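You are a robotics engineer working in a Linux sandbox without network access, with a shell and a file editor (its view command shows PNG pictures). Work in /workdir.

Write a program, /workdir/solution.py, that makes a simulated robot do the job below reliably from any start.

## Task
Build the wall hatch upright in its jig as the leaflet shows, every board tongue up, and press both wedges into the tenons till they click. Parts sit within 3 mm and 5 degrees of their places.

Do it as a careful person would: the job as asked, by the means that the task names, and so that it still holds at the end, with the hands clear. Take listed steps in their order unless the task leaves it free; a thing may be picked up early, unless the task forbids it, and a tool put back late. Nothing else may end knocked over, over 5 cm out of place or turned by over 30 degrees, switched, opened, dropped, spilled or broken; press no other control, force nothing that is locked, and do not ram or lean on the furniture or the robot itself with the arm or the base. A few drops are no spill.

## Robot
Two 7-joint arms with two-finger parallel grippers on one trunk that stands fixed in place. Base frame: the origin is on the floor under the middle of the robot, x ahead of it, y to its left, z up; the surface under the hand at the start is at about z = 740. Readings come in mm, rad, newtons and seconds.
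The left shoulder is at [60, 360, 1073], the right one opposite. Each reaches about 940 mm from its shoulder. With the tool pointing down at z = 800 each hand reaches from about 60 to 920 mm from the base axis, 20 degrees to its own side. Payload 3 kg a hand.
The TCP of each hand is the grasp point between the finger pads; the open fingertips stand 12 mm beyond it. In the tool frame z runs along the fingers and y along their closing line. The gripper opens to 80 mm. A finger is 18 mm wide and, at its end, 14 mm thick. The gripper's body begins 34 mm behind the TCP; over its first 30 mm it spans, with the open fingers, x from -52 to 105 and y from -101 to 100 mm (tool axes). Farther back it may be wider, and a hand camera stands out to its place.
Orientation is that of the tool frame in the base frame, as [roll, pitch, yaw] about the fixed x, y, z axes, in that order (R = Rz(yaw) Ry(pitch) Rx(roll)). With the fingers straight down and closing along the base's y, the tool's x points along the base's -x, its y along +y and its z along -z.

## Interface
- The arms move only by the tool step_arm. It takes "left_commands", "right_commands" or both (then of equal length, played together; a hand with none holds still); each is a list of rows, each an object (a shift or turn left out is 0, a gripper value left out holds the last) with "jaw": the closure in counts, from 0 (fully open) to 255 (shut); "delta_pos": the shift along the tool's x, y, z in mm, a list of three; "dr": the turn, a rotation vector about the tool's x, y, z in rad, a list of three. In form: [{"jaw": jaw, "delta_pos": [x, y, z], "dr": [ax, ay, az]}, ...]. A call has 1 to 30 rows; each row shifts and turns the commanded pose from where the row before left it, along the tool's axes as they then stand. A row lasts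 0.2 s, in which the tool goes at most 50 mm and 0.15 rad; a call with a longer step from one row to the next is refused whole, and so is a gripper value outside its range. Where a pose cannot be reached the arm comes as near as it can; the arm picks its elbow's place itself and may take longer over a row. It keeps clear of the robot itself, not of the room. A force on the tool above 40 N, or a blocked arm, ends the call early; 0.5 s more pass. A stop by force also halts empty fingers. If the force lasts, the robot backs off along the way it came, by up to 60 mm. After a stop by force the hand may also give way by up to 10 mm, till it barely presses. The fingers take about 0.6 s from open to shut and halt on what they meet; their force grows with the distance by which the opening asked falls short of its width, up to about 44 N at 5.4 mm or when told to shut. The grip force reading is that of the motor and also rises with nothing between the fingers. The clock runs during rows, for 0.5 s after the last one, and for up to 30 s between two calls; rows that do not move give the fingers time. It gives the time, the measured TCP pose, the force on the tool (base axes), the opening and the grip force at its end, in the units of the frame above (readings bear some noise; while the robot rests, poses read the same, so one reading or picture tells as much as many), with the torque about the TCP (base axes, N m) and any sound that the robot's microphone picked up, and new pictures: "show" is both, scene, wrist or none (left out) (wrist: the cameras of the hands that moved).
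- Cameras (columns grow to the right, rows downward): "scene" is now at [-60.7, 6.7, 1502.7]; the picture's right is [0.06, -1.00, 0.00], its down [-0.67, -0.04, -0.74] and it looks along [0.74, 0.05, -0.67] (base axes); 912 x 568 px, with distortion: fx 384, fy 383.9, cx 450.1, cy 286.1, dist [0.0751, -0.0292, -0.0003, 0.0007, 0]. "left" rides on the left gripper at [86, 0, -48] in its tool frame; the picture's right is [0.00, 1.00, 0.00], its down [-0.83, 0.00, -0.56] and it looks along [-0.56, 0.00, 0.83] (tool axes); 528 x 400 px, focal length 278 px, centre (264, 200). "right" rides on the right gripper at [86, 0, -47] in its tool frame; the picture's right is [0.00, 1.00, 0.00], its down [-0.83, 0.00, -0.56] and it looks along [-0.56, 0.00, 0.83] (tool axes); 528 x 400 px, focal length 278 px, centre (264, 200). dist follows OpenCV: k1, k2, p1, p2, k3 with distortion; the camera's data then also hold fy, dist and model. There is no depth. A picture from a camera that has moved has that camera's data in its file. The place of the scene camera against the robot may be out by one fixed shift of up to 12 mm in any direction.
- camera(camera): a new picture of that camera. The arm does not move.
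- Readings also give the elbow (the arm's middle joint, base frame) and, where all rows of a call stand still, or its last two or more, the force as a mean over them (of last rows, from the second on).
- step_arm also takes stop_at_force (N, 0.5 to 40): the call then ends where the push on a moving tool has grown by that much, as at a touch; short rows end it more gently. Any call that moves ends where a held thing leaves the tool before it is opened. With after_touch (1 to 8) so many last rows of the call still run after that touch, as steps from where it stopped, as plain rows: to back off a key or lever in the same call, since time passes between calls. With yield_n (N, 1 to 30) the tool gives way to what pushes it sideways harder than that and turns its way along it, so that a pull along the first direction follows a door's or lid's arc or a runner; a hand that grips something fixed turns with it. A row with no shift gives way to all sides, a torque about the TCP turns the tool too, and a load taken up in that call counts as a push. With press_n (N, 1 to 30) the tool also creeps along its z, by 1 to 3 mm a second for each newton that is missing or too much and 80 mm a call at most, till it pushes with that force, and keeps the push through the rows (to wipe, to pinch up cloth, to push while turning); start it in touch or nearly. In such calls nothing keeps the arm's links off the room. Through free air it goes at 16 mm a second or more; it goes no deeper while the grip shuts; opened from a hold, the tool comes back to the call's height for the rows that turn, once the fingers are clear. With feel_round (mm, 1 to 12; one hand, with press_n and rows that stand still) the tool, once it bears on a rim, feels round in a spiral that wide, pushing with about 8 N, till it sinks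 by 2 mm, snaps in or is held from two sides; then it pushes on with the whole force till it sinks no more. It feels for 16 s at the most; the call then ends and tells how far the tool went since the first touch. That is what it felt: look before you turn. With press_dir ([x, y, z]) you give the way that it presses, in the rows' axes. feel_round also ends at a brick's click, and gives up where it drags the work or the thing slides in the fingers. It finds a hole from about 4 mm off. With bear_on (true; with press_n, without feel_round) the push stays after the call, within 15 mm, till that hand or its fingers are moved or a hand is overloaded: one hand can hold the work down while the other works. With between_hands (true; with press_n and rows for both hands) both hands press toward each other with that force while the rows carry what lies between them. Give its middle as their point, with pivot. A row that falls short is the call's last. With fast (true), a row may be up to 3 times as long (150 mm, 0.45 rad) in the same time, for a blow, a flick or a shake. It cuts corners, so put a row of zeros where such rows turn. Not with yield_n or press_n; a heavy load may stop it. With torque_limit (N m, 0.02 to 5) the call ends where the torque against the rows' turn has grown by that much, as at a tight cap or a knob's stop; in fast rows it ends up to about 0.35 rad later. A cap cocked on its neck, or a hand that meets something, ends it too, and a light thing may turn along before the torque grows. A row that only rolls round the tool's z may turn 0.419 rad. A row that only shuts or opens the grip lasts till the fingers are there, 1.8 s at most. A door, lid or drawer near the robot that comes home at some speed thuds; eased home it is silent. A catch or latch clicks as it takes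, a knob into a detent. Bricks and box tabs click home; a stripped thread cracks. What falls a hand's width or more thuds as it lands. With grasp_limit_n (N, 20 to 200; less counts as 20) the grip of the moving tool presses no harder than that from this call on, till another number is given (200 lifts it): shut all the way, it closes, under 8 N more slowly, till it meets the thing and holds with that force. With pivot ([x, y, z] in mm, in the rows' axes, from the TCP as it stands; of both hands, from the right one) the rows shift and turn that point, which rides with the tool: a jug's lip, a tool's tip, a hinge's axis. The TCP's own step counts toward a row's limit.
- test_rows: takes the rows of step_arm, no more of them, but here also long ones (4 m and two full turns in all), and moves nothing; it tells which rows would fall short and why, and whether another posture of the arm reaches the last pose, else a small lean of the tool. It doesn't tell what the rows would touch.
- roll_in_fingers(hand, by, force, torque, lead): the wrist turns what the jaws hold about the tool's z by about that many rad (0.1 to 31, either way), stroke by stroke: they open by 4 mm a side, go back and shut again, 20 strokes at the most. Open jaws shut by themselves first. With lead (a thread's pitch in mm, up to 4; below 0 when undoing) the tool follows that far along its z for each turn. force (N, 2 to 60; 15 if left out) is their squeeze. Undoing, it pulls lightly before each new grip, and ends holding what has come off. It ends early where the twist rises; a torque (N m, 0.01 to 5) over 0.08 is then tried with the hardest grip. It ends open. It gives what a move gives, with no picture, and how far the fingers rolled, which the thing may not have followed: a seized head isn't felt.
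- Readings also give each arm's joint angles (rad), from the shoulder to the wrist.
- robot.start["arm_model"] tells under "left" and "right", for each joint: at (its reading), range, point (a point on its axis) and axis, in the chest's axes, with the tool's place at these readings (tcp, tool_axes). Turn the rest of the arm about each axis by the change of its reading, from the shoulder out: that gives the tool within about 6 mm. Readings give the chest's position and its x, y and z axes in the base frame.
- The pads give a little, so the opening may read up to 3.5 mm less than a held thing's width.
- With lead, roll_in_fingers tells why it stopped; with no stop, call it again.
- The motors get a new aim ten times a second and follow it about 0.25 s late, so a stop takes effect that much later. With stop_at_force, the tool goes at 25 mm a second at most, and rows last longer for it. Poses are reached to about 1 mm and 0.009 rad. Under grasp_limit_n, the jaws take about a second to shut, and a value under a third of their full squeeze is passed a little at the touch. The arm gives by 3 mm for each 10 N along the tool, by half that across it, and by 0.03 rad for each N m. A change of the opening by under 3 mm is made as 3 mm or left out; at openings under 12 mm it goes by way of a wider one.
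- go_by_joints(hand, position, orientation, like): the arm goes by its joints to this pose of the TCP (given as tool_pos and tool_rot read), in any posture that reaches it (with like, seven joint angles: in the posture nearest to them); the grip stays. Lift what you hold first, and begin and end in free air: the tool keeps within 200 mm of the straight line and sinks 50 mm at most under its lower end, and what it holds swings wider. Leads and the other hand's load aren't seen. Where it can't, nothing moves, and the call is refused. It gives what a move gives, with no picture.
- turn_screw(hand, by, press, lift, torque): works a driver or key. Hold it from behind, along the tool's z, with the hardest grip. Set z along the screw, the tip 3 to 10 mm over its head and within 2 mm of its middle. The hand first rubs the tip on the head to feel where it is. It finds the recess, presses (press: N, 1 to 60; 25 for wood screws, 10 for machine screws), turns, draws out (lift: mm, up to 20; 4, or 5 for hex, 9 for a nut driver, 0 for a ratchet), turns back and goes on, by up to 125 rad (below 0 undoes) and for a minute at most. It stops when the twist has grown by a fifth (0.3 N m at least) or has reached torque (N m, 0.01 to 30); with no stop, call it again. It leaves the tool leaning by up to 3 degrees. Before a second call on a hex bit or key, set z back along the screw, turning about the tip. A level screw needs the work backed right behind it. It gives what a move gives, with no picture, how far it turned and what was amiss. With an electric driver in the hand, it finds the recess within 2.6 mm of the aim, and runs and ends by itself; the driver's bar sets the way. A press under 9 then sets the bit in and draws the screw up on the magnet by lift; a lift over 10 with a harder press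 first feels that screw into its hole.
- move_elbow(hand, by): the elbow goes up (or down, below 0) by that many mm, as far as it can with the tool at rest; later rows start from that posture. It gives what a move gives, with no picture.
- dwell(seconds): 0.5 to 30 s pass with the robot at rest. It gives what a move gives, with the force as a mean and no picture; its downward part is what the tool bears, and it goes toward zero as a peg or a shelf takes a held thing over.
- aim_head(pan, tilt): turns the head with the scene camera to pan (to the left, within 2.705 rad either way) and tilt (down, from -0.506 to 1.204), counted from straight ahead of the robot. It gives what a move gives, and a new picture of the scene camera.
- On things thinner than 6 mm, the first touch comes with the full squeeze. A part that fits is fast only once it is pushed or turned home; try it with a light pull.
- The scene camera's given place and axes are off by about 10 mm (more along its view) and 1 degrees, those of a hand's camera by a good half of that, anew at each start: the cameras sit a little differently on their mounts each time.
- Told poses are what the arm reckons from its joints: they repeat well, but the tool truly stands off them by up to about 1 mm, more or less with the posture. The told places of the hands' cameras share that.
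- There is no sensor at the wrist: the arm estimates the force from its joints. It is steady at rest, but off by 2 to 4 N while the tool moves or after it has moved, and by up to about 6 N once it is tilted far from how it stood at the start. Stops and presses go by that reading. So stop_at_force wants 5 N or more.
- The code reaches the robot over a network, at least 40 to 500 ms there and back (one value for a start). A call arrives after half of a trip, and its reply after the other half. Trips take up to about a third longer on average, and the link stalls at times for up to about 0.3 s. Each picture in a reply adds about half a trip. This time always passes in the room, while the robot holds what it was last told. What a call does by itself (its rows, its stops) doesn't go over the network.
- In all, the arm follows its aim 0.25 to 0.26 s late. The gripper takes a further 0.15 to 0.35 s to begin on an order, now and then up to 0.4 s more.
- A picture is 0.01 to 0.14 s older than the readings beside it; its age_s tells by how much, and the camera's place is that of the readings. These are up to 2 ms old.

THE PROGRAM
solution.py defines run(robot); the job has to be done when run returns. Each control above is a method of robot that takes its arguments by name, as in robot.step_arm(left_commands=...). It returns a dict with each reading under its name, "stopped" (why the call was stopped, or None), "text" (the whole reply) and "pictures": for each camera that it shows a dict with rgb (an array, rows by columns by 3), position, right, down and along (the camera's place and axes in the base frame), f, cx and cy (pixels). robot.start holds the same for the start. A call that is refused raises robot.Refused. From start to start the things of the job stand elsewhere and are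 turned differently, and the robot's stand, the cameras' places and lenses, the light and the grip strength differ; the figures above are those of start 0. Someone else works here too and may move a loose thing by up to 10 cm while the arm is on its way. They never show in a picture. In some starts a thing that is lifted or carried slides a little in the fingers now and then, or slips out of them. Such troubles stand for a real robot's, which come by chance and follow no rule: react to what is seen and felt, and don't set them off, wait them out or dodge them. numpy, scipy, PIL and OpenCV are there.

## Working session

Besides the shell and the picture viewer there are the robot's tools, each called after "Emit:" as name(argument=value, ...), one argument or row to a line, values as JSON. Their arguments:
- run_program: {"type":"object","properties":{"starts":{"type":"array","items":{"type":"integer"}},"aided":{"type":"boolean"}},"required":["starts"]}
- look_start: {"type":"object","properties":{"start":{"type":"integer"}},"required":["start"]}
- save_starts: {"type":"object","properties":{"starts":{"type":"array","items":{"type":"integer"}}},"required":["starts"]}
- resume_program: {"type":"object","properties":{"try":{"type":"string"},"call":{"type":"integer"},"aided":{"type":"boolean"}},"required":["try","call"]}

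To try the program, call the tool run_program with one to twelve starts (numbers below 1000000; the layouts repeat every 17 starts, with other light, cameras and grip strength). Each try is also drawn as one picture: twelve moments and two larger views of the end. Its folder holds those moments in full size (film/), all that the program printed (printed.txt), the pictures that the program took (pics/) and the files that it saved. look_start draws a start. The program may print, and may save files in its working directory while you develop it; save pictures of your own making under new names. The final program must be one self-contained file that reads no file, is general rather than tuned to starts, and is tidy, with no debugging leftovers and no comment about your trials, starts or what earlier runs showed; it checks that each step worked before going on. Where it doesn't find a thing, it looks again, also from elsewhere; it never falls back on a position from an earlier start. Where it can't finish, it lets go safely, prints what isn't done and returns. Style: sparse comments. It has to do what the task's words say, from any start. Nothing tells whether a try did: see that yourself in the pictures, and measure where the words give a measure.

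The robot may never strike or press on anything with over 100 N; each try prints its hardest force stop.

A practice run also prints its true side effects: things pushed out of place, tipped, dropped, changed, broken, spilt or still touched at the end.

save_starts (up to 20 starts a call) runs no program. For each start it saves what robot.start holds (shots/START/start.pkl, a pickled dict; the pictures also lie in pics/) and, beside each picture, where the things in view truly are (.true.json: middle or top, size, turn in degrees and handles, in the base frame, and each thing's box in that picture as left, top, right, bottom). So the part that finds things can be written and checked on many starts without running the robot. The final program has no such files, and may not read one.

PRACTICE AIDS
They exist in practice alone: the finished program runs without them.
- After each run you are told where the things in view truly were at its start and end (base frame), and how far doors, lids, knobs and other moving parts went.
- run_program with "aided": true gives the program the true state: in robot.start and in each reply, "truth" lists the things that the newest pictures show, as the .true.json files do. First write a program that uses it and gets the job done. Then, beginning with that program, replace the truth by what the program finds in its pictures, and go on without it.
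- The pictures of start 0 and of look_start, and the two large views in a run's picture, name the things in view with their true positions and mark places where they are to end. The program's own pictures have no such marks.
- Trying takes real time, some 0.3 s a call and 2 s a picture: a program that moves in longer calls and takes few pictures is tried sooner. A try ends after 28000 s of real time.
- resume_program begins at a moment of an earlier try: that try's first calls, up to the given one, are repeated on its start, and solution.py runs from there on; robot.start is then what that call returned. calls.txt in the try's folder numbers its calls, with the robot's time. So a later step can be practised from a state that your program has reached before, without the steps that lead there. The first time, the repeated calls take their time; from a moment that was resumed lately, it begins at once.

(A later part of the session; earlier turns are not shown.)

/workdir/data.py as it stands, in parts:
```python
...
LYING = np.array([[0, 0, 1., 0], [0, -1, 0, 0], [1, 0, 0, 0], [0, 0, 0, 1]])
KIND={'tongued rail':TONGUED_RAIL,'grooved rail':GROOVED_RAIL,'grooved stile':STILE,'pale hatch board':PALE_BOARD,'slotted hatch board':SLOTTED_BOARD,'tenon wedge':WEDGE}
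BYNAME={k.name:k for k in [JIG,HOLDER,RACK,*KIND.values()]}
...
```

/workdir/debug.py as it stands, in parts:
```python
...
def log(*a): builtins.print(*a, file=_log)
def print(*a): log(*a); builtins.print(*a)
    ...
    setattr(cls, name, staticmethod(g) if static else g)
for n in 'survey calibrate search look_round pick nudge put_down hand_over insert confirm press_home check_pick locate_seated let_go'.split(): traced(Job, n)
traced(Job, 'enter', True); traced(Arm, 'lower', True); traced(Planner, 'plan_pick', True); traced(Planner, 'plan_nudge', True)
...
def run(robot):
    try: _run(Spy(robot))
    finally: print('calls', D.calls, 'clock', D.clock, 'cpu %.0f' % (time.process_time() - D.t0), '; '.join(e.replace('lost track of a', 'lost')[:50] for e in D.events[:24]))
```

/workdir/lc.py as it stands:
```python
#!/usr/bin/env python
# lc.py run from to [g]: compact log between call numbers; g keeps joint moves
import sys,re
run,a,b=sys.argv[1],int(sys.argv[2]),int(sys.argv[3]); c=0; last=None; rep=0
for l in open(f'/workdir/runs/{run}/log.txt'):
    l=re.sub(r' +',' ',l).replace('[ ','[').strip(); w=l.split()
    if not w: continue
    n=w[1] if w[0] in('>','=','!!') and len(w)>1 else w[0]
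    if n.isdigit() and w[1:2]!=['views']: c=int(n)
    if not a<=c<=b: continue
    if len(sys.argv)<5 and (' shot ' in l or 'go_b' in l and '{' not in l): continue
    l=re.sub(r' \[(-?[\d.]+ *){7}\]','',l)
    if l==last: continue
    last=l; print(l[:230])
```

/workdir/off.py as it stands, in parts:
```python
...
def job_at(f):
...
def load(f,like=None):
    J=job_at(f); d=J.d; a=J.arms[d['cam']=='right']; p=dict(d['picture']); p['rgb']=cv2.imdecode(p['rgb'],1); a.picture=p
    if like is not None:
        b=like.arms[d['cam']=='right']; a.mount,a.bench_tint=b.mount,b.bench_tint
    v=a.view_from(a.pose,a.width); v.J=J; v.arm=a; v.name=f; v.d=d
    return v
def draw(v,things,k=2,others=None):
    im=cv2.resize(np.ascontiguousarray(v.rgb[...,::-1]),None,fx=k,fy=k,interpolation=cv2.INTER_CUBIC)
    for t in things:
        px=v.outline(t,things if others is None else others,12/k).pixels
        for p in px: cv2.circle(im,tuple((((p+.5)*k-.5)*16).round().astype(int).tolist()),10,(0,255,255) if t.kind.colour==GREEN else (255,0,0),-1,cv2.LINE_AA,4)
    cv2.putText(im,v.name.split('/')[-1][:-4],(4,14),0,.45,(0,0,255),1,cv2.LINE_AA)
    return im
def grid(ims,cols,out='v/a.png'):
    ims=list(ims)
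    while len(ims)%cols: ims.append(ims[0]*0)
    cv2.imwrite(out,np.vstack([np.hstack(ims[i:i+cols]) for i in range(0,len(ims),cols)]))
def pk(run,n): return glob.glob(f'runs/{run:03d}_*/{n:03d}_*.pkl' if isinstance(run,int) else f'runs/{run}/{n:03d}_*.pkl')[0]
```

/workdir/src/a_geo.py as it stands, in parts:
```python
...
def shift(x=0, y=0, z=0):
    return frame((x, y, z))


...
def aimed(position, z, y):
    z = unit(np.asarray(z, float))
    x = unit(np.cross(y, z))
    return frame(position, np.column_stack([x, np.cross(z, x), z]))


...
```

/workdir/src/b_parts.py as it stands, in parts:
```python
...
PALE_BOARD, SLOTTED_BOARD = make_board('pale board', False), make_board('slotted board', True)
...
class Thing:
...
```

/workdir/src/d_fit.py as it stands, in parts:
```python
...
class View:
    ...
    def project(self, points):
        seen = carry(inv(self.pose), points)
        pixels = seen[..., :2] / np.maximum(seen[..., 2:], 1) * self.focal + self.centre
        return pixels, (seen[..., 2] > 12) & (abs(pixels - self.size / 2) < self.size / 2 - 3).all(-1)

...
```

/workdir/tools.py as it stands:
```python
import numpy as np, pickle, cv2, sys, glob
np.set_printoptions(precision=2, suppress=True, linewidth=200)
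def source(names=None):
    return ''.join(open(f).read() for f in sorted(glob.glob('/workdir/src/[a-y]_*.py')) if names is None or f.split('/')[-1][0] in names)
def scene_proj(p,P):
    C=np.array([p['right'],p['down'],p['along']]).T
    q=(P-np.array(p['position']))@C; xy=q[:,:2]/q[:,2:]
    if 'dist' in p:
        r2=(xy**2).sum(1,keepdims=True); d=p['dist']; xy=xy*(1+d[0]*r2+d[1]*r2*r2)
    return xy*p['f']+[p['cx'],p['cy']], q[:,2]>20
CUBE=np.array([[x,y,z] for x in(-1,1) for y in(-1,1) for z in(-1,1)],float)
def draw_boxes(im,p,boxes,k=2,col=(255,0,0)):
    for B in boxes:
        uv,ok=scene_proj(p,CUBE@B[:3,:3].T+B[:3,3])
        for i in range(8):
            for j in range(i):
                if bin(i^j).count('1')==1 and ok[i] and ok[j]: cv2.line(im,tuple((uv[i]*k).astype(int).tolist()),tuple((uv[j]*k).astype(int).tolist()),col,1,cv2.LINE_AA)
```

```bash
cd /workdir && cat > ev.py <<'E'
#!/usr/bin/env python
# ev.py run [from to]: main events only
import sys,re
run=sys.argv[1]; a,b=(int(sys.argv[2]),int(sys.argv[3])) if len(sys.argv)>2 else (0,9999); c=0
for l in open(f'/workdir/runs/{run}/log.txt'):
    l=re.sub(r' +',' ',l).replace('[ ','[').strip(); w=l.split()
    if not w: continue
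    n=w[1] if w[0] in('>','=','!!','DROP') and len(w)>1 else w[0]
    if n.isdigit() and w[1:2]!=['views']: c=int(n)
    if not a<=c<=b: continue
    if w[0] in('DROP','FOUND','still','!!','PLACED') or w[0]=='=' and w[2].startswith('plan') or w[0]=='>' and w[2] in('hand_over','put_down','press_home') or 'stopped' in l and 'go_b' in l:
        l=re.sub(r'plan_(pick|nudge) .* ->',r'\1',l).replace('hatch board','').replace('lost track of a','lost').replace('z-axis','z').replace('x-axis','x')
        print(l[:190])
E
chmod +x ev.py; ./ev.py 021_start1 100 640; ./lc.py 021_start1 440 466
```

```text
DROP 102 stile[769.3 270.1 842.4]
!! 102 insert Lost lost stile
FOUND stile[775.8 242.7 752.5] z [0.89 -0.46 -0. ] x [-0. -0.01 1. ] ('grooved stile', [778.0, 242.0, 753.0], -117.0, 90)
= 112 pick [stile[775.8 242.7 752.5] left 61 0 ..5]
DROP 120 stile[775. 242.8 807.6]
!! 120 insert Lost lost stile
FOUND stile[774.9 243.4 752.7] z [0.89 -0.46 -0. ] x [0. 0. 1.] ('grooved stile', [778.0, 242.0, 753.0], -117.0, 90)
= 132 pick [stile[778.1 338.1 752.4] left 56 0 ..5]
PLACED left stile [-0.1 -0.3 -0.5 0.3 -0.2 0.2] cpu 101
= 163 pick [stile[774.9 243.4 752.7] left 59 0 ..5]
> 173 hand_over left [right stile]
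DROP 175 stile[790.5 229.8 879.8]
!! 175 hand_over Lost lost stile
FOUND stile[790. 230. 752.9] z [0.79 -0.61 0. ] x [-0.01 -0.01 1. ] ('grooved stile', [793.0, 229.0, 753.0], -127.0, 90)
= 186 pick [stile[790. 230. 752.9] left 51 0 ..5]
> 200 hand_over left [right stile]
PLACED right stile [0. -0.2 0.6 0. -0. 0.1] cpu 117
= 233 pick [pale board[694.2 -305.1 767.5] right 85 0 ..5]
DROP 249 pale board[704.9 -315.7 840.8]
!! 249 insert Lost lost pale board
FOUND pale board[714. -311.9 766.8] z [-1. 0.06 -0.07] x [-0.07 0.01 1. ] ('pale ', [712.0, -312.0, 766.0], -94.0, 90)
= 260 pick [pale board[643. -305.5 767.6] right 85 0 ..5]
PLACED board 1 [0.3 0.1 -0.5 -0.1 -0.5 0.2] cpu 145
= 300 pick [pale board[795. -304.9 766.4] right 83 0 ..5]
PLACED board 2 [0.2 -0.1 -0.1 -0. -0.2 0. ] cpu 162
= 348 pick [pale board[845.1 -305. 766.3] right 86 0 ..5]
DROP 359 pale board[848.2 -288.8 856.9]
!! 359 insert Lost lost pale board
FOUND pale board[849.8 -289.8 765.5] z [-0.97 -0.22 -0.09] x [-0.09 -0.02 1. ] ('pale ', [847.0, -291.0, 766.0], -77.0, 90)
= 371 pick [pale board[849.8 -289.8 765.5] right 300 0 ..5]
PLACED board 3 [-0.4 -0. -0.2 0.4 0.1 0.1] cpu 188
= 413 pick [pale board[895.7 -304.9 765. ] right 108 15 ..5]
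DROP 429 pale board[899.1 -291.1 845.2]
!! 429 insert Lost lost pale board
FOUND pale board[988.1 -291.1 746.3] z [0.98 0.21 0.05] x [0.05 0.01 -1. ] ('pale ', [985.0, -292.0, 746.0], -78.0, 90)
= 443 pick None
= 443 nudge [pale board[715.1 -312. 767.3] [-40.5 19.6 0. ] [right . .]]
!! 449 nudge Lost lost pale board
FOUND pale board[706.6 -304.8 766.8] z [-1. -0. -0.08] x [0.08 -0. -1. ] ('pale ', [704.0, -305.0, 766.0], -90.0, 90)
= 459 pick None
= 459 nudge [pale board[706.6 -304.8 766.8] [-23.1 -9.7 0. ] [right . .]]
!! 465 nudge Lost lost pale board
FOUND pale board[698.1 -306.9 771.1] z [1. 0.01 0.06] x [-0.06 -0. 1. ] ('pale ', [701.0, -307.0, 766.0], -90.0, 91)
= 476 pick None
= 476 nudge [pale board[698.1 -306.9 771.1] [-17.4 41.5 0. ] [right . .]]
!! 481 nudge Lost lost pale board
FOUND pale board[703.3 -307. 766.2] z [-1. -0. -0.07] x [-0.07 0. 1. ] ('pale ', [701.0, -307.0, 766.0], -90.0, 90)
= 491 pick None
= 491 nudge [pale board[703.3 -307. 766.2] [-23.1 -9.6 0. ] [right . .]]
!! 496 nudge Lost lost pale board
FOUND pale board[703.1 -307.3 767.4] z [-1. -0. -0.08] x [-0.08 0. 1. ] ('pale ', [701.0, -308.0, 766.0], -90.0, 91)
= 506 pick None
= 506 nudge [pale board[703.1 -307.3 767.4] [-25. -0. 0.] [right . .]]
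!! 511 nudge Lost lost pale board
FOUND pale board[704.4 -307.4 766.8] z [-0.99 -0. -0.14] x [0.14 0. -0.99] ('pale ', [701.0, -308.0, 766.0], -90.0, 95)
= 521 pick None
= 521 nudge [pale board[704.4 -307.4 766.8] [-25. -0.1 0. ] [right . .]]
!! 526 nudge Lost lost pale board
FOUND pale board[703.5 -307.8 767.1] z [-0.99 -0. -0.11] x [-0.11 0. 0.99] ('pale ', [701.0, -308.0, 766.0], -90.0, 93)
= 537 pick None
= 537 nudge [pale board[703.5 -307.8 767.1] [-25. -0.1 0. ] [right . .]]
!! 543 nudge Lost lost pale board
FOUND pale board[703.9 -307. 766.8] z [-0.99 -0.01 -0.12] x [-0.12 -0. 0.99] ('pale ', [701.0, -308.0, 766.0], -90.0, 91)
= 554 pick None
= 554 nudge [pale board[703.9 -307. 766.8] [-17.6 -17.8 0. ] [right . .]]
!! 559 nudge Lost lost pale board
FOUND pale board[704.2 -315.8 766.3] z [-1. -0.01 -0.06] x [-0.06 -0. 1. ] ('pale ', [701.0, -316.0, 766.0], -90.0, 91)
= 569 pick None
= 569 nudge [pale board[704.2 -315.8 766.3] [-23.1 9.4 0. ] [right . .]]
!! 575 nudge Lost lost pale board
still missing ['pale board'] [('pale ', [701.0, -315.0, 766.0], -90.0, 90), ('wedge pack', [1155.0, -580.0, 760.0], -99.0, 0)]
FOUND pale board[703. -315.2 766.3] z [-1. -0. -0.02] x [-0.02 -0. 1. ] ('pale ', [701.0, -315.0, 766.0], -90.0, 90)
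= 595 pick None
= 595 nudge [pale board[703. -315.2 766.3] [-41.6 17.1 0. ] [right . .]]
!! 600 nudge Lost lost pale board
FOUND pale board[706.5 -312.6 767.1] z [-1. -0. -0.09] x [-0.09 0. 1. ] ('pale ', [704.0, -313.0, 766.0], -90.0, 90)
= 609 pick None
= 609 nudge [pale board[706.5 -312.6 767.1] [-23.1 -9.6 0. ] [right . .]]
!! 614 nudge Lost lost pale board
FOUND pale board[703. -314.7 766.6] z [-1. -0. -0.08] x [0.08 0. -1. ] ('pale ', [701.0, -315.0, 766.0], -90.0, 91)
= 624 pick None
= 624 nudge [pale board[703. -314.7 766.6] [-25. -0.1 0. ] [right . .]]
!! 629 nudge Lost lost pale board
FOUND pale board[706.6 -314.1 766.7] z [-0.99 -0. -0.1 ] x [-0.1 0. 0.99] ('pale ', [704.0, -315.0, 766.0], -90.0, 90)
= 640 pick None
= 640 nudge [pale board[706.6 -314.1 766.7] [-23.1 -9.6 0. ] [right . .]]
4 views slotted board[745.6 -305.5 767.2] E(1280 0.64 0.60 1.00)
4 views wedge[659.1 23.8 764.9] E(0 nan nan nan)
4 views wedge[659.6 -25.3 765.3] E(0 nan nan nan)
4 views grooved rail[826.6 439.9 756.6] E(48 0.52 nan 1.00)
4 views pale board[715.1 -312. 767.3] E(487 0.58 0.64 1.00)
4 views pale board[644.9 -305.8 766.1] E(-146 0.03 0.06 0.71)
4 views pale board[694.6 -305.5 766.6] E(-380 0.14 0.02 0.84)
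4 views pale board[791.3 -305.6 764.5] E(-695 0.09 0.06 0.83)
4 views pale board[845.2 -304.4 768. ] E(-786 0.08 0.06 0.78)
4 views pale board[892.3 -304.2 766.5] E(-610 0.11 0.03 0.84)
4 views pale board[785.3 -0.1 912.5] E(0 nan nan nan)
4 views pale board[982.2 -292.8 751.2] E(825 0.50 0.27 1.00)
4 views pale board[987.5 -291.3 747.5] E(824 0.62 0.53 1.00)
4 views pale board[982.1 -293.2 751.2] E(827 0.50 0.36 1.00)
4 views pale board[987.5 -291.3 747.4] E(831 0.62 0.51 1.00)
4 views pale board[988.1 -291.1 746.3] E(878 0.51 0.51 1.00)
FOUND pale board[988.1 -291.1 746.3] z-axis x-axis ('pale hatch board', [985.0, -292.0, 746.0], -78.0, 90)
> 443 pick [board 4]
= 443 plan_pick [pale board[715.1 -312. 767.3] pale board[988.1 -291.1 746.3]] [board 4] -> None
= 443 plan_nudge [pale board[715.1 -312. 767.3] pale board[988.1 -291.1 746.3]] [board 4] -> [pale board[715.1 -312. 767.3] [right . .]]
> 443 nudge pale board[715.1 -312. 767.3] [right . .]
444 858.2 r step [738.5, -354.6, 907.7] w 0.0 [-1.8, 2.9, 1.1]
447 866.3 r step [715.3, -312.0, 784.8] w 0.0 [0.1, -0.7, 0.0] {'stopped in row 4 (right hand)': "the force on the tool changed by as much as was asked; the commanded pose now lies on the row's line, as far along as the tool got"}
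= 447 lower right 780.3 7 -> 4.5
448 868.7 r step [676.2, -291.6, 781.5] w 0.0 [3.4, -0.7, 5.7]
449 870.1 r step [674.6, -291.7, 832.9] w 0.0 [-0.1, 0.2, 0.2]
!! 449 nudge Lost lost track of a pale board
> 449 search [board 4]
> 449 look_round 330
451 873.6 r step [634.4, -289.8, 980.0] w 79.9 [0.7, -0.9, -0.3]
4 views slotted board[744.1 -305. 766.1] E(914 0.53 0.56 0.94)
4 views wedge[658.9 24. 765.2] E(27 0.74 nan 0.94)
4 views wedge[659.1 -25.1 765.3] E(36 0.71 nan 0.96)
4 views grooved rail[826.6 439.9 756.4] E(23 0.54 nan 1.00)
4 views pale board[987.5 -291. 746.3] E(562 0.48 0.48 1.00)
4 views pale board[645.7 -305.9 766.3] E(-517 0.12 0.06 0.80)
4 views pale board[694.4 -307.5 770.8] E(-82 0.26 0.20 0.99)
4 views pale board[793.2 -305.7 766.1] E(-437 0.11 0.09 0.74)
4 views pale board[844.1 -305.4 771.3] E(-320 0.16 0.07 0.74)
4 views pale board[891.9 -305. 762.9] E(-258 0.19 0.02 0.89)
4 views pale board[785.2 -0.2 911.5] E(-3 0.28 nan 0.05)
4 views pale board[701.1 -305.3 770.3] E(736 0.61 0.33 0.99)
4 views pale board[706.6 -304.7 766.7] E(795 0.68 0.53 1.00)
4 views pale board[701.8 -304.8 766.5] E(659 0.60 0.40 0.99)
4 views pale board[706.6 -304.8 766.8] E(792 0.68 0.51 1.00)
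4 views pale board[706.6 -304.8 766.8] E(797 0.68 0.53 1.00)
FOUND pale board[706.6 -304.8 766.8] z-axis x-axis ('pale hatch board', [704.0, -305.0, 766.0], -90.0, 90)
> 459 pick [board 4]
= 459 plan_pick [pale board[987.5 -291. 746.3] pale board[706.6 -304.8 766.8]] [board 4] -> None
= 459 plan_nudge [pale board[987.5 -291. 746.3] pale board[706.6 -304.8 766.8]] [board 4] -> [pale board[706.6 -304.8 766.8] [right . .]]
> 459 nudge pale board[706.6 -304.8 766.8] [right . .]
460 893.8 r step [590.6, -127.9, 895.1] w 0.0 [-0.6, 2.4, -1.3]
463 901.1 r step [707.7, -305.1, 784.7] w 0.0 [-0.2, -0.4, 0.0] {'stopped in row 4 (right hand)': "the force on the tool changed by as much as was asked; the commanded pose now lies on the row's line, as far along as the tool got"
= 463 lower right 779.8 7 -> 4.9
464 902.9 r step [686.2, -313.3, 784.4] w 0.0 [5.1, 1.7, 6.7]
465 904.3 r step [684.8, -314.9, 834.7] w 0.0 [0.5, -0.4, 0.0]
!! 465 nudge Lost lost track of a pale board
> 465 search [board 4]
> 465 look_round 330
```

```bash
cd /workdir && ./ev.py 021_start2 60 700 | cut -c1-150; ./lc.py 021_start2 185 189 | cut -c1-120;  ./lc.py 021_start2 592 595 | cut -c1-120
```

```text
DROP 69 tongued rail[813.6 90.6 834.4]
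!! 69 insert Lost lost tongued rail
FOUND tongued rail[823.9 90.7 793.2] z [0.33 0.01 0.94] x [-0.64 -0.73 0.23] ('tongued rail', [825.0, 91.0, 795.0], -45.0, 19)
= 86 pick [tongued rail[823.9 90.7 793.2] left 48 0 ..5]
!! 93 pick Lost lost tongued rail
FOUND tongued rail[830.6 91.3 791.2] z [0.32 0.01 0.95] x [0.66 0.72 -0.23] ('tongued rail', [832.0, 91.0, 793.0], -46.0, 18)
= 116 pick [tongued rail[830.6 91.3 791.2] left 123 0 ..5]
PLACED bottom rail [0.2 0. -0.5 0.2 -0. 0.2] cpu 89
= 162 pick [stile[827.4 357.6 755.7] left 17 0 ..5]
DROP 172 stile[827.1 271. 858.3]
!! 172 insert Lost lost stile
FOUND stile[775.8 229.8 754.1] z [0.99 -0.11 -0. ] x [-0. -0.04 -1. ] ('grooved stile', [779.0, 230.0, 753.0], 84.0, 90)
= 184 pick None
= 184 nudge [stile[781.9 274.1 754.2] [-16.9 41.7 0. ] [left . .]]
!! 189 nudge Lost lost stile
FOUND stile[769.4 314.8 754.5] z [1. 0.09 -0. ] x [0. -0. 1.] ('grooved stile', [773.0, 314.0, 753.0], -85.0, 90)
= 199 pick [stile[769.4 314.8 754.5] left 26 0 ..5]
PLACED left stile [-0.1 0.1 -0.6 -0.3 0. 0.1] cpu 106
= 232 pick [stile[775.7 230.9 755. ] left 111 0 ..5]
DROP 246 stile[776.4 230. 808. ]
!! 246 insert Lost lost stile
FOUND stile[773.3 226.4 754.6] z [1. -0.06 -0. ] x [-0. -0.01 -1. ] ('grooved stile', [777.0, 225.0, 753.0], 86.0, 90)
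= 257 pick [stile[773.3 226.4 754.6] left 153 0 ..5]
PLACED right stile [-0.1 0.2 -0.8 -0.3 0.4 0.3] cpu 121
= 292 pick [pale board[694.4 -305.1 768.4] right 85 0 ..5]
DROP 310 pale board[693.8 -304.3 821.2]
!! 310 insert Lost lost pale board
FOUND pale board[705.9 -305. 766.2] z [1. 0. 0.05] x [0.05 -0. -1. ] ('pale ', [709.0, -304.0, 766.0], -90.0, 90)
= 321 pick [pale board[644.5 -305.6 766.6] right 85 0 ..5]
DROP 334 pale board[645.1 -303.4 821.5]
!! 334 insert Lost lost pale board
FOUND pale board[645.1 -306.2 766.5] z [0.01 -0. 1. ] x [1. -0. -0.01] ('pale ', [645.0, -306.0, 769.0], -90.0, 0)
= 344 pick [pale board[645.1 -306.2 766.5] right 85 0 ..5]
PLACED board 1 [0.4 -0.1 0.7 0.1 -0.1 0.1] cpu 148
= 384 pick [pale board[795.1 -305.3 766.5] right 83 0 ..5]
DROP 395 pale board[794.8 -304.9 821.3]
!! 395 insert Lost lost pale board
FOUND pale board[794.3 -305.4 767. ] z [0.01 -0. 1. ] x [1. 0.01 -0.01] ('pale ', [795.0, -305.0, 769.0], -90.0, 0)
= 408 pick [pale board[794.3 -305.4 767. ] right 85 0 ..5]
> 420 hand_over right [board 2]
DROP 423 pale board[786.6 -293.1 848.3]
!! 423 hand_over Lost lost pale board
FOUND pale board[805.4 -304.7 777.6] z [0.06 0.02 1. ] x [0.96 0.28 -0.07] ('pale ', [805.0, -304.0, 781.0], -74.0, 0)
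= 434 pick [pale board[805.4 -304.7 777.6] right 84 0 ..5]
PLACED board 2 [-0.6 0.1 0.5 -0.1 -0.1 0.1] cpu 188
= 477 pick [pale board[845.3 -305.8 765.3] right 86 0 ..5]
DROP 488 pale board[863.5 -223.5 925.6]
!! 488 insert Lost lost pale board
FOUND pale board[851.4 -215.2 764. ] z [-0.95 0.29 -0.09] x [0.04 -0.19 -0.98] ('pale ', [849.0, -214.0, 764.0], -108.0, 93)
= 499 pick [pale board[851.4 -215.2 764. ] right 364 0 ..5]
DROP 508 pale board[851.4 -215.3 819.7]
!! 508 insert Lost lost pale board
FOUND pale board[852.4 -204.8 762.4] z [-0.96 0.28 -0.08] x [0.03 -0.17 -0.98] ('pale ', [850.0, -203.0, 762.0], -107.0, 93)
= 521 pick [pale board[852.4 -204.8 762.4] right 405 0 ..5]
PLACED board 3 [-0.1 -0.1 0.2 -0.2 0.2 0. ] cpu 219
= 561 pick [pale board[894.3 -305.9 766.1] right 108 15 ..5]
DROP 575 pale board[872.4 -191.4 971.2]
!! 575 insert Lost lost pale board
FOUND pale board[934.3 -199.3 745.7] z [0.99 0.13 0.02] x [0.02 -0. -1. ] ('pale ', [937.0, -199.0, 746.0], -83.0, 90)
= 590 pick None
= 590 nudge [pale board[705.5 -304.9 766.1] [-23.1 -9.7 0. ] [right . .]]
!! 595 nudge Lost lost pale board
FOUND pale board[733.7 400. 791. ] z [-0.96 0.28 -0.03] x [-0.02 -0.18 -0.98] ('grooved rail', [812.0, 453.0, 757.0], 14.0, 0)
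= 606 pick [pale board[733.7 400. 791. ] left 365 0 ..5]
!! 610 check_pick Lost lost pale board
still missing ['pale board'] [('pale ', [708.0, -307.0, 766.0], -90.0, 90)]
FOUND pale board[894. -306.2 766.8] z [0. 0. 1.] x [1. 0.01 -0. ] ('pale ', [937.0, -199.0, 746.0], -83.0, 90)
= 627 pick [pale board[894. -306.2 766.8] right 70 11 ..5]
!! 632 check_pick Lost lost pale board
FOUND pale board[705.1 -307.9 766.1] z [1. 0. -0.02] x [-0.02 -0. -1. ] ('pale ', [708.0, -307.0, 766.0], -90.0, 90)
= 642 pick None
= 642 nudge [pale board[705.1 -307.9 766.1] [-31.8 -31.8 0. ] [right . .]]
!! 647 nudge Lost lost pale board
FOUND pale board[704. -329.8 766.7] z [0.92 -0. 0.4 ] x [0.4 -0. -0.92] ('pale ', [706.0, -330.0, 768.0], -90.0, 67)
= 657 pick None
= 657 nudge [pale board[704. -329.8 766.7] [-0.1 -45. 0. ] [right . .]]
!! 663 nudge Lost lost pale board
FOUND pale board[705.8 -366.3 766.2] z [1. -0. 0.05] x [-0.05 0. 1. ] ('pale ', [709.0, -367.0, 766.0], -90.0, 90)
= 674 pick [pale board[705.8 -366.3 766.2] right 338 0 ..5]
> 688 hand_over right [board 4]
DROP 692 pale board[709.1 -343.9 838.1]
!! 692 hand_over Lost lost pale board
185 359.6 l step [678.0, 281.7, 948.2] w 0.0 [1.1, -0.5, -0.7]
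187 365.8 l step [782.2, 273.8, 778.1] w 0.0 [0.5, -0.4, 2.4] {'stopped in row 4 (left hand)': "the force on the tool ch
= 187 lower left 774.2 7 -> 3.9
188 368.2 l step [766.7, 314.4, 778.1] w 0.0 [3.0, -2.2, 7.0]
189 369.7 l step [765.7, 315.8, 829.0] w 0.0 [-0.2, -0.6, -0.4]
!! 189 nudge Lost lost track of a stile
> 189 search [left stile right stile]
> 189 look_round 330
593 1155.5 r step [706.1, -304.8, 783.7] w 0.0 [-0.7, -0.3, 2.1] {'stopped in row 4 (right hand)': "the force on the too
= 593 lower right 779.1 7 -> 4.6
594 1157.3 r step [684.1, -313.8, 782.2] w 0.0 [3.1, 1.2, 6.5]
595 1158.8 r step [682.5, -314.7, 833.6] w 0.0 [-1.9, -0.7, -0.6]
!! 595 nudge Lost lost track of a pale board
> 595 search [board 4]
> 595 look_round 330
```

```bash
cd /workdir && ./ev.py 021_start5 280 760 | cut -c1-150; grep -A1 "lower .* 7 ->" runs/021_start5/log.txt | cut -c1-110 | head -30
```

```text
DROP 290 pale board[822.7 -298.7 931.2]
!! 290 insert Lost lost pale board
FOUND pale board[784.5 -0.2 877.1] z [-0.03 -0. -1. ] x [1. 0. -0.03] ('pale ', [785.0, -1.0, 843.0], 90.0, 0)
= 303 pick [pale board[784.5 -0.2 877.1] left 287 7 ..5]
!! 312 pick Lost lost pale board
FOUND pale board[841.1 -300.3 793.2] z [0.58 -0.77 0.25] x [-0.39 0.01 0.92] ('pale ', [838.0, -297.0, 794.0], -140.0, 103)
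= 334 pick [pale board[841.1 -300.3 793.2] right 296 0 ..5]
!! 339 check_pick Lost lost pale board
FOUND pale board[839.6 -298.8 794.3] z [-0.58 0.78 -0.22] x [0.36 0.01 -0.93] ('pale ', [838.0, -297.0, 794.0], -140.0, 103)
= 352 pick [pale board[839.6 -298.8 794.3] right 376 0 ..5]
DROP 370 pale board[893.1 -331.9 991.7]
!! 370 insert Lost lost pale board
FOUND pale board[1021. -376.3 746.7] z [-0.47 0.88 -0.03] x [-0.01 0.02 1. ] ('pale ', [1020.0, -374.0, 746.0], 28.0, 90)
= 381 pick [pale board[845.7 -305.4 765.5] right 88 0 ..5]
PLACED board 3 [0.4 0.1 0.5 0. 0.1 0.1] cpu 174
= 427 pick [pale board[894.9 -305.4 766.9] right 108 15 ..5]
DROP 441 pale board[893.1 -237.5 917.6]
!! 441 insert Lost lost pale board
FOUND pale board[938.7 -241.7 746.9] z [0.85 -0.53 0.01] x [-0.01 0.01 1. ] ('pale ', [941.0, -243.0, 746.0], -122.0, 90)
= 450 pick None
= 450 nudge [pale board[938.7 -241.7 746.9] [-13.1 -21.3 0. ] [right . .]]
!! 458 nudge Lost lost pale board
FOUND pale board[930.1 -256.5 747.6] z [0.85 -0.53 0.01] x [0.01 -0.01 -1. ] ('pale ', [933.0, -258.0, 746.0], -122.0, 90)
= 468 pick [pale board[930.1 -256.5 747.6] right 410 0 ..5]
> 483 hand_over right [board 4]
PLACED board 4 [-0.1 -0. 0.4 -0.1 -0.2 0.1] cpu 222
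= 536 pick [slotted board[745.6 -305.7 767.3] right 103 0 ..5]
DROP 552 slotted board[783.2 -203.6 1092.5]
!! 552 insert Lost lost slotted board
FOUND slotted board[871.6 -187.3 747. ] z [-0.18 0.98 0.01] x [0. -0.01 1. ] ('slotted ', [872.0, -185.0, 746.0], -169.0, 90)
= 565 pick None
= 565 nudge [slotted board[871.6 -187.3 747. ] [24.6 4.6 0. ] [right . .]]
!! 573 nudge Lost lost slotted board
FOUND slotted board[896.6 -183.6 747.1] z [-0.18 0.98 0.03] x [0.01 -0.03 1. ] ('slotted ', [896.0, -180.0, 746.0], -169.0, 90)
= 582 pick None
= 582 nudge [slotted board[896.6 -183.6 747.1] [-24.6 -4.6 0. ] [right . .]]
!! 587 nudge Lost lost slotted board
FOUND slotted board[875.7 -186.6 746.4] z [-0.18 0.98 0.01] x [0. -0.01 1. ] ('slotted ', [875.0, -184.0, 746.0], -169.0, 90)
= 597 pick None
= 597 nudge [slotted board[875.7 -186.6 746.4] [24.6 4.6 0. ] [right . .]]
!! 603 nudge Lost lost slotted board
FOUND slotted board[897.1 -183.2 747. ] z [-0.18 0.98 0.03] x [0.01 -0.03 1. ] ('slotted ', [897.0, -180.0, 746.0], -169.0, 90)
= 613 pick None
= 613 nudge [slotted board[897.1 -183.2 747. ] [-24.6 -4.5 0. ] [right . .]]
!! 618 nudge Lost lost slotted board
FOUND slotted board[875.1 -187.4 746.6] z [-0.18 0.98 0.05] x [0.01 -0.05 1. ] ('slotted ', [874.0, -185.0, 746.0], -169.0, 90)
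= 627 pick None
= 627 nudge [slotted board[875.1 -187.4 746.6] [44.2 8.2 0. ] [right . .]]
!! 632 nudge Lost lost slotted board
FOUND slotted board[915.7 -179.9 747.1] z [-0.18 0.98 0.03] x [-0.01 0.03 -1. ] ('slotted ', [915.0, -177.0, 746.0], -169.0, 90)
= 642 pick None
= 642 nudge [slotted board[915.7 -179.9 747.1] [-44.2 -8.2 0. ] [right . .]]
!! 647 nudge Lost lost slotted board
FOUND slotted board[874.9 -187.7 746.9] z [-0.18 0.98 0.02] x [0.01 -0.02 1. ] ('slotted ', [874.0, -185.0, 746.0], -169.0, 90)
= 656 pick None
= 656 nudge [slotted board[874.9 -187.7 746.9] [24.6 4.6 0. ] [right . .]]
!! 662 nudge Lost lost slotted board
FOUND slotted board[893.8 -184.7 746.4] z [-0.18 0.98 0.04] x [-0.01 0.04 -1. ] ('slotted ', [893.0, -182.0, 746.0], -169.0, 90)
= 674 pick None
= 674 nudge [slotted board[893.8 -184.7 746.4] [24.6 4.6 0. ] [right . .]]
!! 679 nudge Lost lost slotted board
FOUND slotted board[785.2 -0.2 948.4] z [-0.01 -0. -1. ] x [1. -0. -0.01] ('pale ', [785.0, 0.0, 915.0], -90.0, 0)
= 688 pick [slotted board[785.2 -0.2 948.4] left 261 0 ..5]
!! 693 check_pick Lost lost slotted board
FOUND slotted board[912.4 -181.1 747.1] z [-0.19 0.98 -0.02] x [0. -0.02 -1. ] ('slotted ', [912.0, -179.0, 746.0], -169.0, 90)
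= 721 pick None
= 721 nudge [slotted board[912.4 -181.1 747.1] [-24.6 -4.6 0. ] [right . .]]
!! 728 nudge Lost lost slotted board
FOUND slotted board[891. -186. 746.3] z [-0.18 0.98 0.03] x [0.01 -0.03 1. ] ('slotted ', [890.0, -183.0, 746.0], -169.0, 90)
= 737 pick None
= 737 nudge [slotted board[891. -186. 746.3] [24.6 4.6 0. ] [right . .]]
!! 743 nudge Lost lost slotted board
FOUND slotted board[785.1 -0.2 948.3] z [0.01 0. 1. ] x [1. -0. -0.01] ('pale ', [785.0, 0.0, 915.0], -90.0, 0)
= 456 lower right 762.9 7 -> 4.7
      457 878.9 r step [926.9, -260.7, 767.4] w 0.0 [3.9, 4.5, 6.6] [ 0.07  1.37  0.06  0.91 -0.17  0.15 -3.03
--
= 571 lower right 763.0 7 -> 4.6
      572 1117.0 r step [876.9, -187.1, 767.3] w 0.0 [-3.0, 2.5, 8.1] [0.11 1.27 0.06 0.94 0.86 0.68 1.56] 
--
= 585 lower right 763.0 7 -> 4.5
      586 1147.2 r step [824.3, -195.4, 767.5] w 0.0 [0.7, 1.5, 7.7] [ 0.02  1.05  0.21  1.35  0.52  0.46 -1.3
--
= 601 lower right 762.4 7 -> 5.2
      602 1184.3 r step [851.7, -190.5, 767.4] w 0.0 [-4.2, -0.2, 7.2] [0.08 1.27 0.09 0.88 0.54 0.91 1.53] 
--
= 616 lower right 763.1 7 -> 4.6
      617 1217.0 r step [823.2, -197.6, 767.6] w 0.0 [0.7, 3.0, 9.3] [-0.    1.06  0.23  1.35  0.89  0.51  1.3
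--
= 630 lower right 762.7 7 -> 4.9
      631 1247.6 r step [870.6, -189.6, 767.5] w 0.0 [-1.9, 1.0, 9.7] [0.05 1.35 0.12 0.78 0.71 0.9  1.48] 
--
= 645 lower right 763.3 7 -> 4.4
      646 1280.5 r step [823.2, -198.5, 767.4] w 0.0 [2.8, 2.6, 9.4] [-0.03  1.15  0.21  1.15  0.69  0.84  1.2
--
= 660 lower right 757.7 7 -> 9.9
      661 1310.2 r step [897.7, -189.8, 767.5] w 0.0 [-2.2, 1.6, 8.0] [0.08 1.4  0.13 0.73 0.69 0.71 1.7 ] 
--
= 677 lower right 762.4 7 -> 5.2
      678 1344.8 r step [869.3, -191.4, 767.6] w 0.0 [-3.3, 0.7, 7.9] [0.05 1.26 0.13 0.95 0.77 0.73 1.51] 
--
= 726 lower right 760.5 7 -> 6.9
      727 1445.9 r step [867.9, -193.8, 767.1] w 0.0 [4.5, 2.4, 8.0] [0.02 1.23 0.21 1.03 0.72 0.64 1.53] 
--
```

```bash
cd /workdir && export OMP_NUM_THREADS=1 OPENBLAS_NUM_THREADS=1; ls runs/021_start1/ | grep -E "^(45|46|47)[0-9]" | tr '\n' ' '; python - <<'E'
from off import *
ns=[n for n in range(450,460) if glob.glob(f'runs/021_start1/{n:03d}_*.pkl')]
J=job_at(sorted(glob.glob('runs/021_start1/46[5-9]*.pkl'))[0])
views=[load(pk('021_start1',n)) for n in ns]
P=np.eye(4); b=Thing(PALE_BOARD,aimed([706.6,-304.8,766.8],[-1,0,-0.08],Y)@shift(0,0,-18))
ims=[]
for v in views:
    im=draw(v,[b],4,J.things); c=(v.project(b.middle)[0]*4).astype(int); im=cv2.copyMakeBorder(im,400,400,400,400,0); ims.append(im[c[1]+400-300:c[1]+400+300,c[0]:c[0]+800])
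grid(ims,2)
E
```

```text
452_right.pkl 454_right.pkl 456_right.pkl 459_right.pkl 468_right.pkl 470_right.pkl 473_right.pkl 476_right.pkl 
```

View /workdir/v/a.png

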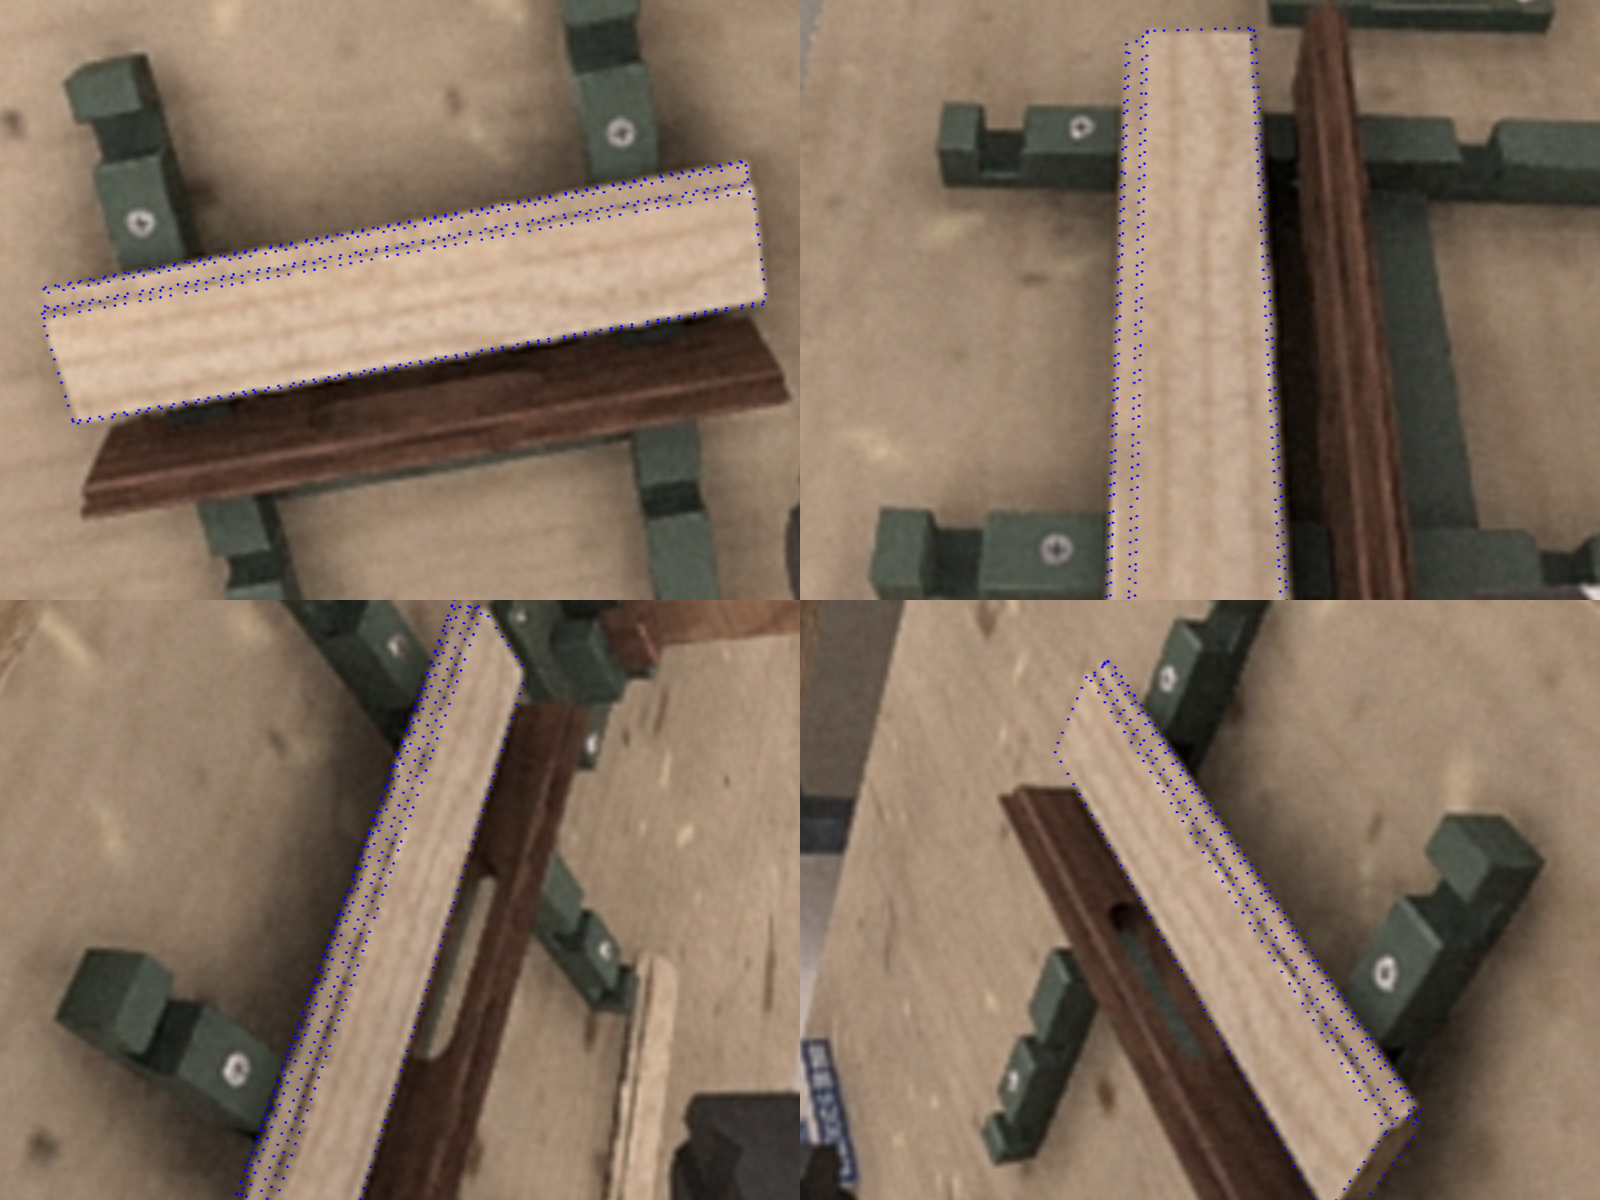

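```bash
cd /workdir && cat > fo.py <<'E'
#!/usr/bin/env python
import sys,re,glob,numpy as np
rows=[]
for f in sorted(sum((glob.glob(f'/workdir/runs/{r}*/log.txt') for r in sys.argv[1:]),[])):
    ev={}; c=0
    for l in open(f):
        l=re.sub(r' +',' ',l).replace('[ ','[').strip(); w=l.split()
        if w and w[0].isdigit() and w[1]!='views': c=int(w[0])
        m=re.match(r'(\d+) views (.*?\]) (E.*)',l)
        if m: ev[m[2]]=(m[1],m[3])
        m=re.match(r"FOUND (.*?)\[(.*?)\].*\('(.*?)', \[(.*?)\]",l)
        if m:
            p=np.array(m[2].split(),float); t=np.array(m[4].split(','),float)
            rows.append((np.linalg.norm(p-t)>7,f.split('/')[-2][4:],c,m[1],p.round().astype(int).tolist(),*ev.get(f'{m[1]}[{m[2]}]',('?','?'))))
for r in rows:
    if r[0]: print('BAD',*r[1:])
for k in sorted({r[3] for r in rows}):
    E=np.array([[float(x) for x in r[-1][2:-1].split()] for r in rows if not r[0] and r[3]==k and r[-1]!='?'])
    if len(E): print(k,len(E),'min',np.nanmin(E,0),'10%',np.nanpercentile(E,10,0).round(2),'median',np.nanmedian(E,0))
E
chmod +x fo.py; ./fo.py 021; ./ev.py 021_start4 560 900 | cut -c1-150
```

```text
BAD start2 606 pale board [734, 400, 791] 4 E(24 0.44 0.37 0.96)
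BAD start2 627 pale board [894, -306, 767] 4 E(10 nan 0.52 0.75)
BAD start4 544 pale board [784, -1, 913] 4 E(16 0.81 nan nan)
BAD start4 684 slotted board [783, -2, 948] 6 E(89 0.69 nan nan)
BAD start4 819 slotted board [759, 306, 791] 6 E(22 0.48 0.34 1.00)
BAD start4 856 slotted board [755, 428, 778] 4 E(250 0.35 0.26 0.89)
BAD start4 872 slotted board [1017, 109, 768] 4 E(37 0.61 nan 0.80)
BAD start4 1049 slotted board [1009, 16, 761] 4 E(19 nan nan nan)
BAD start4 1070 slotted board [983, 235, 774] 6 E(41 0.50 0.52 0.87)
BAD start4 1118 slotted board [845, 22, 884] 4 E(46 0.52 0.50 0.97)
BAD start5 303 pale board [784, 0, 877] 4 E(14 0.70 nan nan)
BAD start5 688 slotted board [785, 0, 948] 4 E(13 0.84 nan nan)
BAD start5 756 slotted board [785, 0, 948] 4 E(12 0.84 nan nan)
BAD start5 939 slotted board [785, 0, 948] 4 E(11 nan nan nan)
pale board 92 min [3.48e+02 4.80e-01 2.80e-01 9.30e-01] 10% [7.791e+02 5.300e-01 4.500e-01 9.900e-01] median [8.9e+02 6.2e-01 5.2e-01 1.0e+00]
slotted board 21 min [7.73e+02 5.60e-01 5.90e-01 9.80e-01] 10% [8.07e+02 5.70e-01 6.60e-01 9.90e-01] median [1.208e+03 6.000e-01 6.800e-01 1.000e+00]
stile 9 min [6.47e+02 4.80e-01 4.30e-01 1.00e+00] 10% [6.798e+02 5.000e-01 4.500e-01 1.000e+00] median [7.77e+02 6.00e-01 5.00e-01 1.00e+00]
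tongued rail 4 min [1.198e+03 5.500e-01 4.400e-01 1.000e+00] 10% [1.1992e+03 5.6000e-01 4.5000e-01 1.0000e+00] median [1.244e+03 5.950e-01 5.550e-01 1.000e+00]
DROP 570 slotted board[770.5 -288. 912.3]
!! 570 insert Lost lost slotted board
FOUND slotted board[721.8 -230.5 770.8] z [0.58 0.8 -0.14] x [-0.1 0.24 0.97] ('slotted ', [723.0, -228.0, 771.0], 146.0, 99)
= 582 pick [slotted board[721.8 -230.5 770.8] right 338 0 ..5]
> 591 hand_over right [board 5]
!! 639 locate_seated Lost lost slotted board
still missing ['slotted board'] [('pale ', [943.0, -199.0, 746.0], -78.0, 90), ('leaflet', [1048.0, 310.0, 873.0], -87.0, 0)]
FOUND slotted board[782.9 -1.5 948.4] z [0.12 -0. 0.99] x [0.99 -0. -0.12] ('slotted ', [785.0, 0.0, 915.0], 90.0, 0)
!! 690 locate_seated Lost lost slotted board
still missing ['slotted board'] [('pale ', [943.0, -199.0, 746.0], -78.0, 90), ('leaflet', [1048.0, 310.0, 873.0], -87.0, 0)]
still missing ['slotted board'] [('pale ', [943.0, -199.0, 746.0], -78.0, 90), ('leaflet', [1048.0, 310.0, 873.0], -87.0, 0)]
still missing ['slotted board'] [('pale ', [943.0, -199.0, 746.0], -78.0, 90), ('leaflet', [1048.0, 310.0, 873.0], -87.0, 0)]
still missing ['slotted board'] [('pale ', [943.0, -199.0, 746.0], -78.0, 90), ('leaflet', [1048.0, 310.0, 873.0], -87.0, 0)]
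still missing ['slotted board'] [('pale ', [943.0, -199.0, 746.0], -78.0, 90), ('leaflet', [1048.0, 310.0, 873.0], -87.0, 0)]
FOUND slotted board[759.4 306.1 790.9] z [0.99 0.01 -0.16] x [0.15 0.39 0.91] ('grooved rail', [758.0, 421.0, 757.0], 9.0, 0)
= 819 pick [slotted board[759.4 306.1 790.9] left 312 0 ..5]
!! 824 check_pick Lost lost slotted board
still missing ['slotted board'] [('pale ', [943.0, -199.0, 746.0], -78.0, 90), ('leaflet', [1048.0, 310.0, 873.0], -87.0, 0), ('wedge pack', [1155.0, 
still missing ['slotted board'] [('pale ', [943.0, -199.0, 746.0], -78.0, 90), ('leaflet', [1048.0, 310.0, 873.0], -87.0, 0), ('wedge pack', [1155.0, 
FOUND slotted board[754.7 428. 777.8] z [0.09 -0.86 -0.5 ] x [-0.07 0.5 -0.86] ('grooved rail', [758.0, 421.0, 757.0], 9.0, 0)
= 856 pick [slotted board[754.7 428. 777.8] left 392 0 ..5]
!! 861 check_pick Lost lost slotted board
FOUND slotted board[1016.8 109.4 767.5] z [0.81 -0.02 -0.58] x [-0.58 -0.02 -0.81] ('leaflet', [1048.0, 310.0, 873.0], -87.0, 0)
= 872 pick None
= 872 nudge None
= 872 pick None
!! 872 pick Lost lost slotted board
still missing ['slotted board'] [('pale ', [943.0, -199.0, 746.0], -78.0, 90), ('leaflet', [1048.0, 310.0, 873.0], -87.0, 0), ('wedge pack', [1155.0, 
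```

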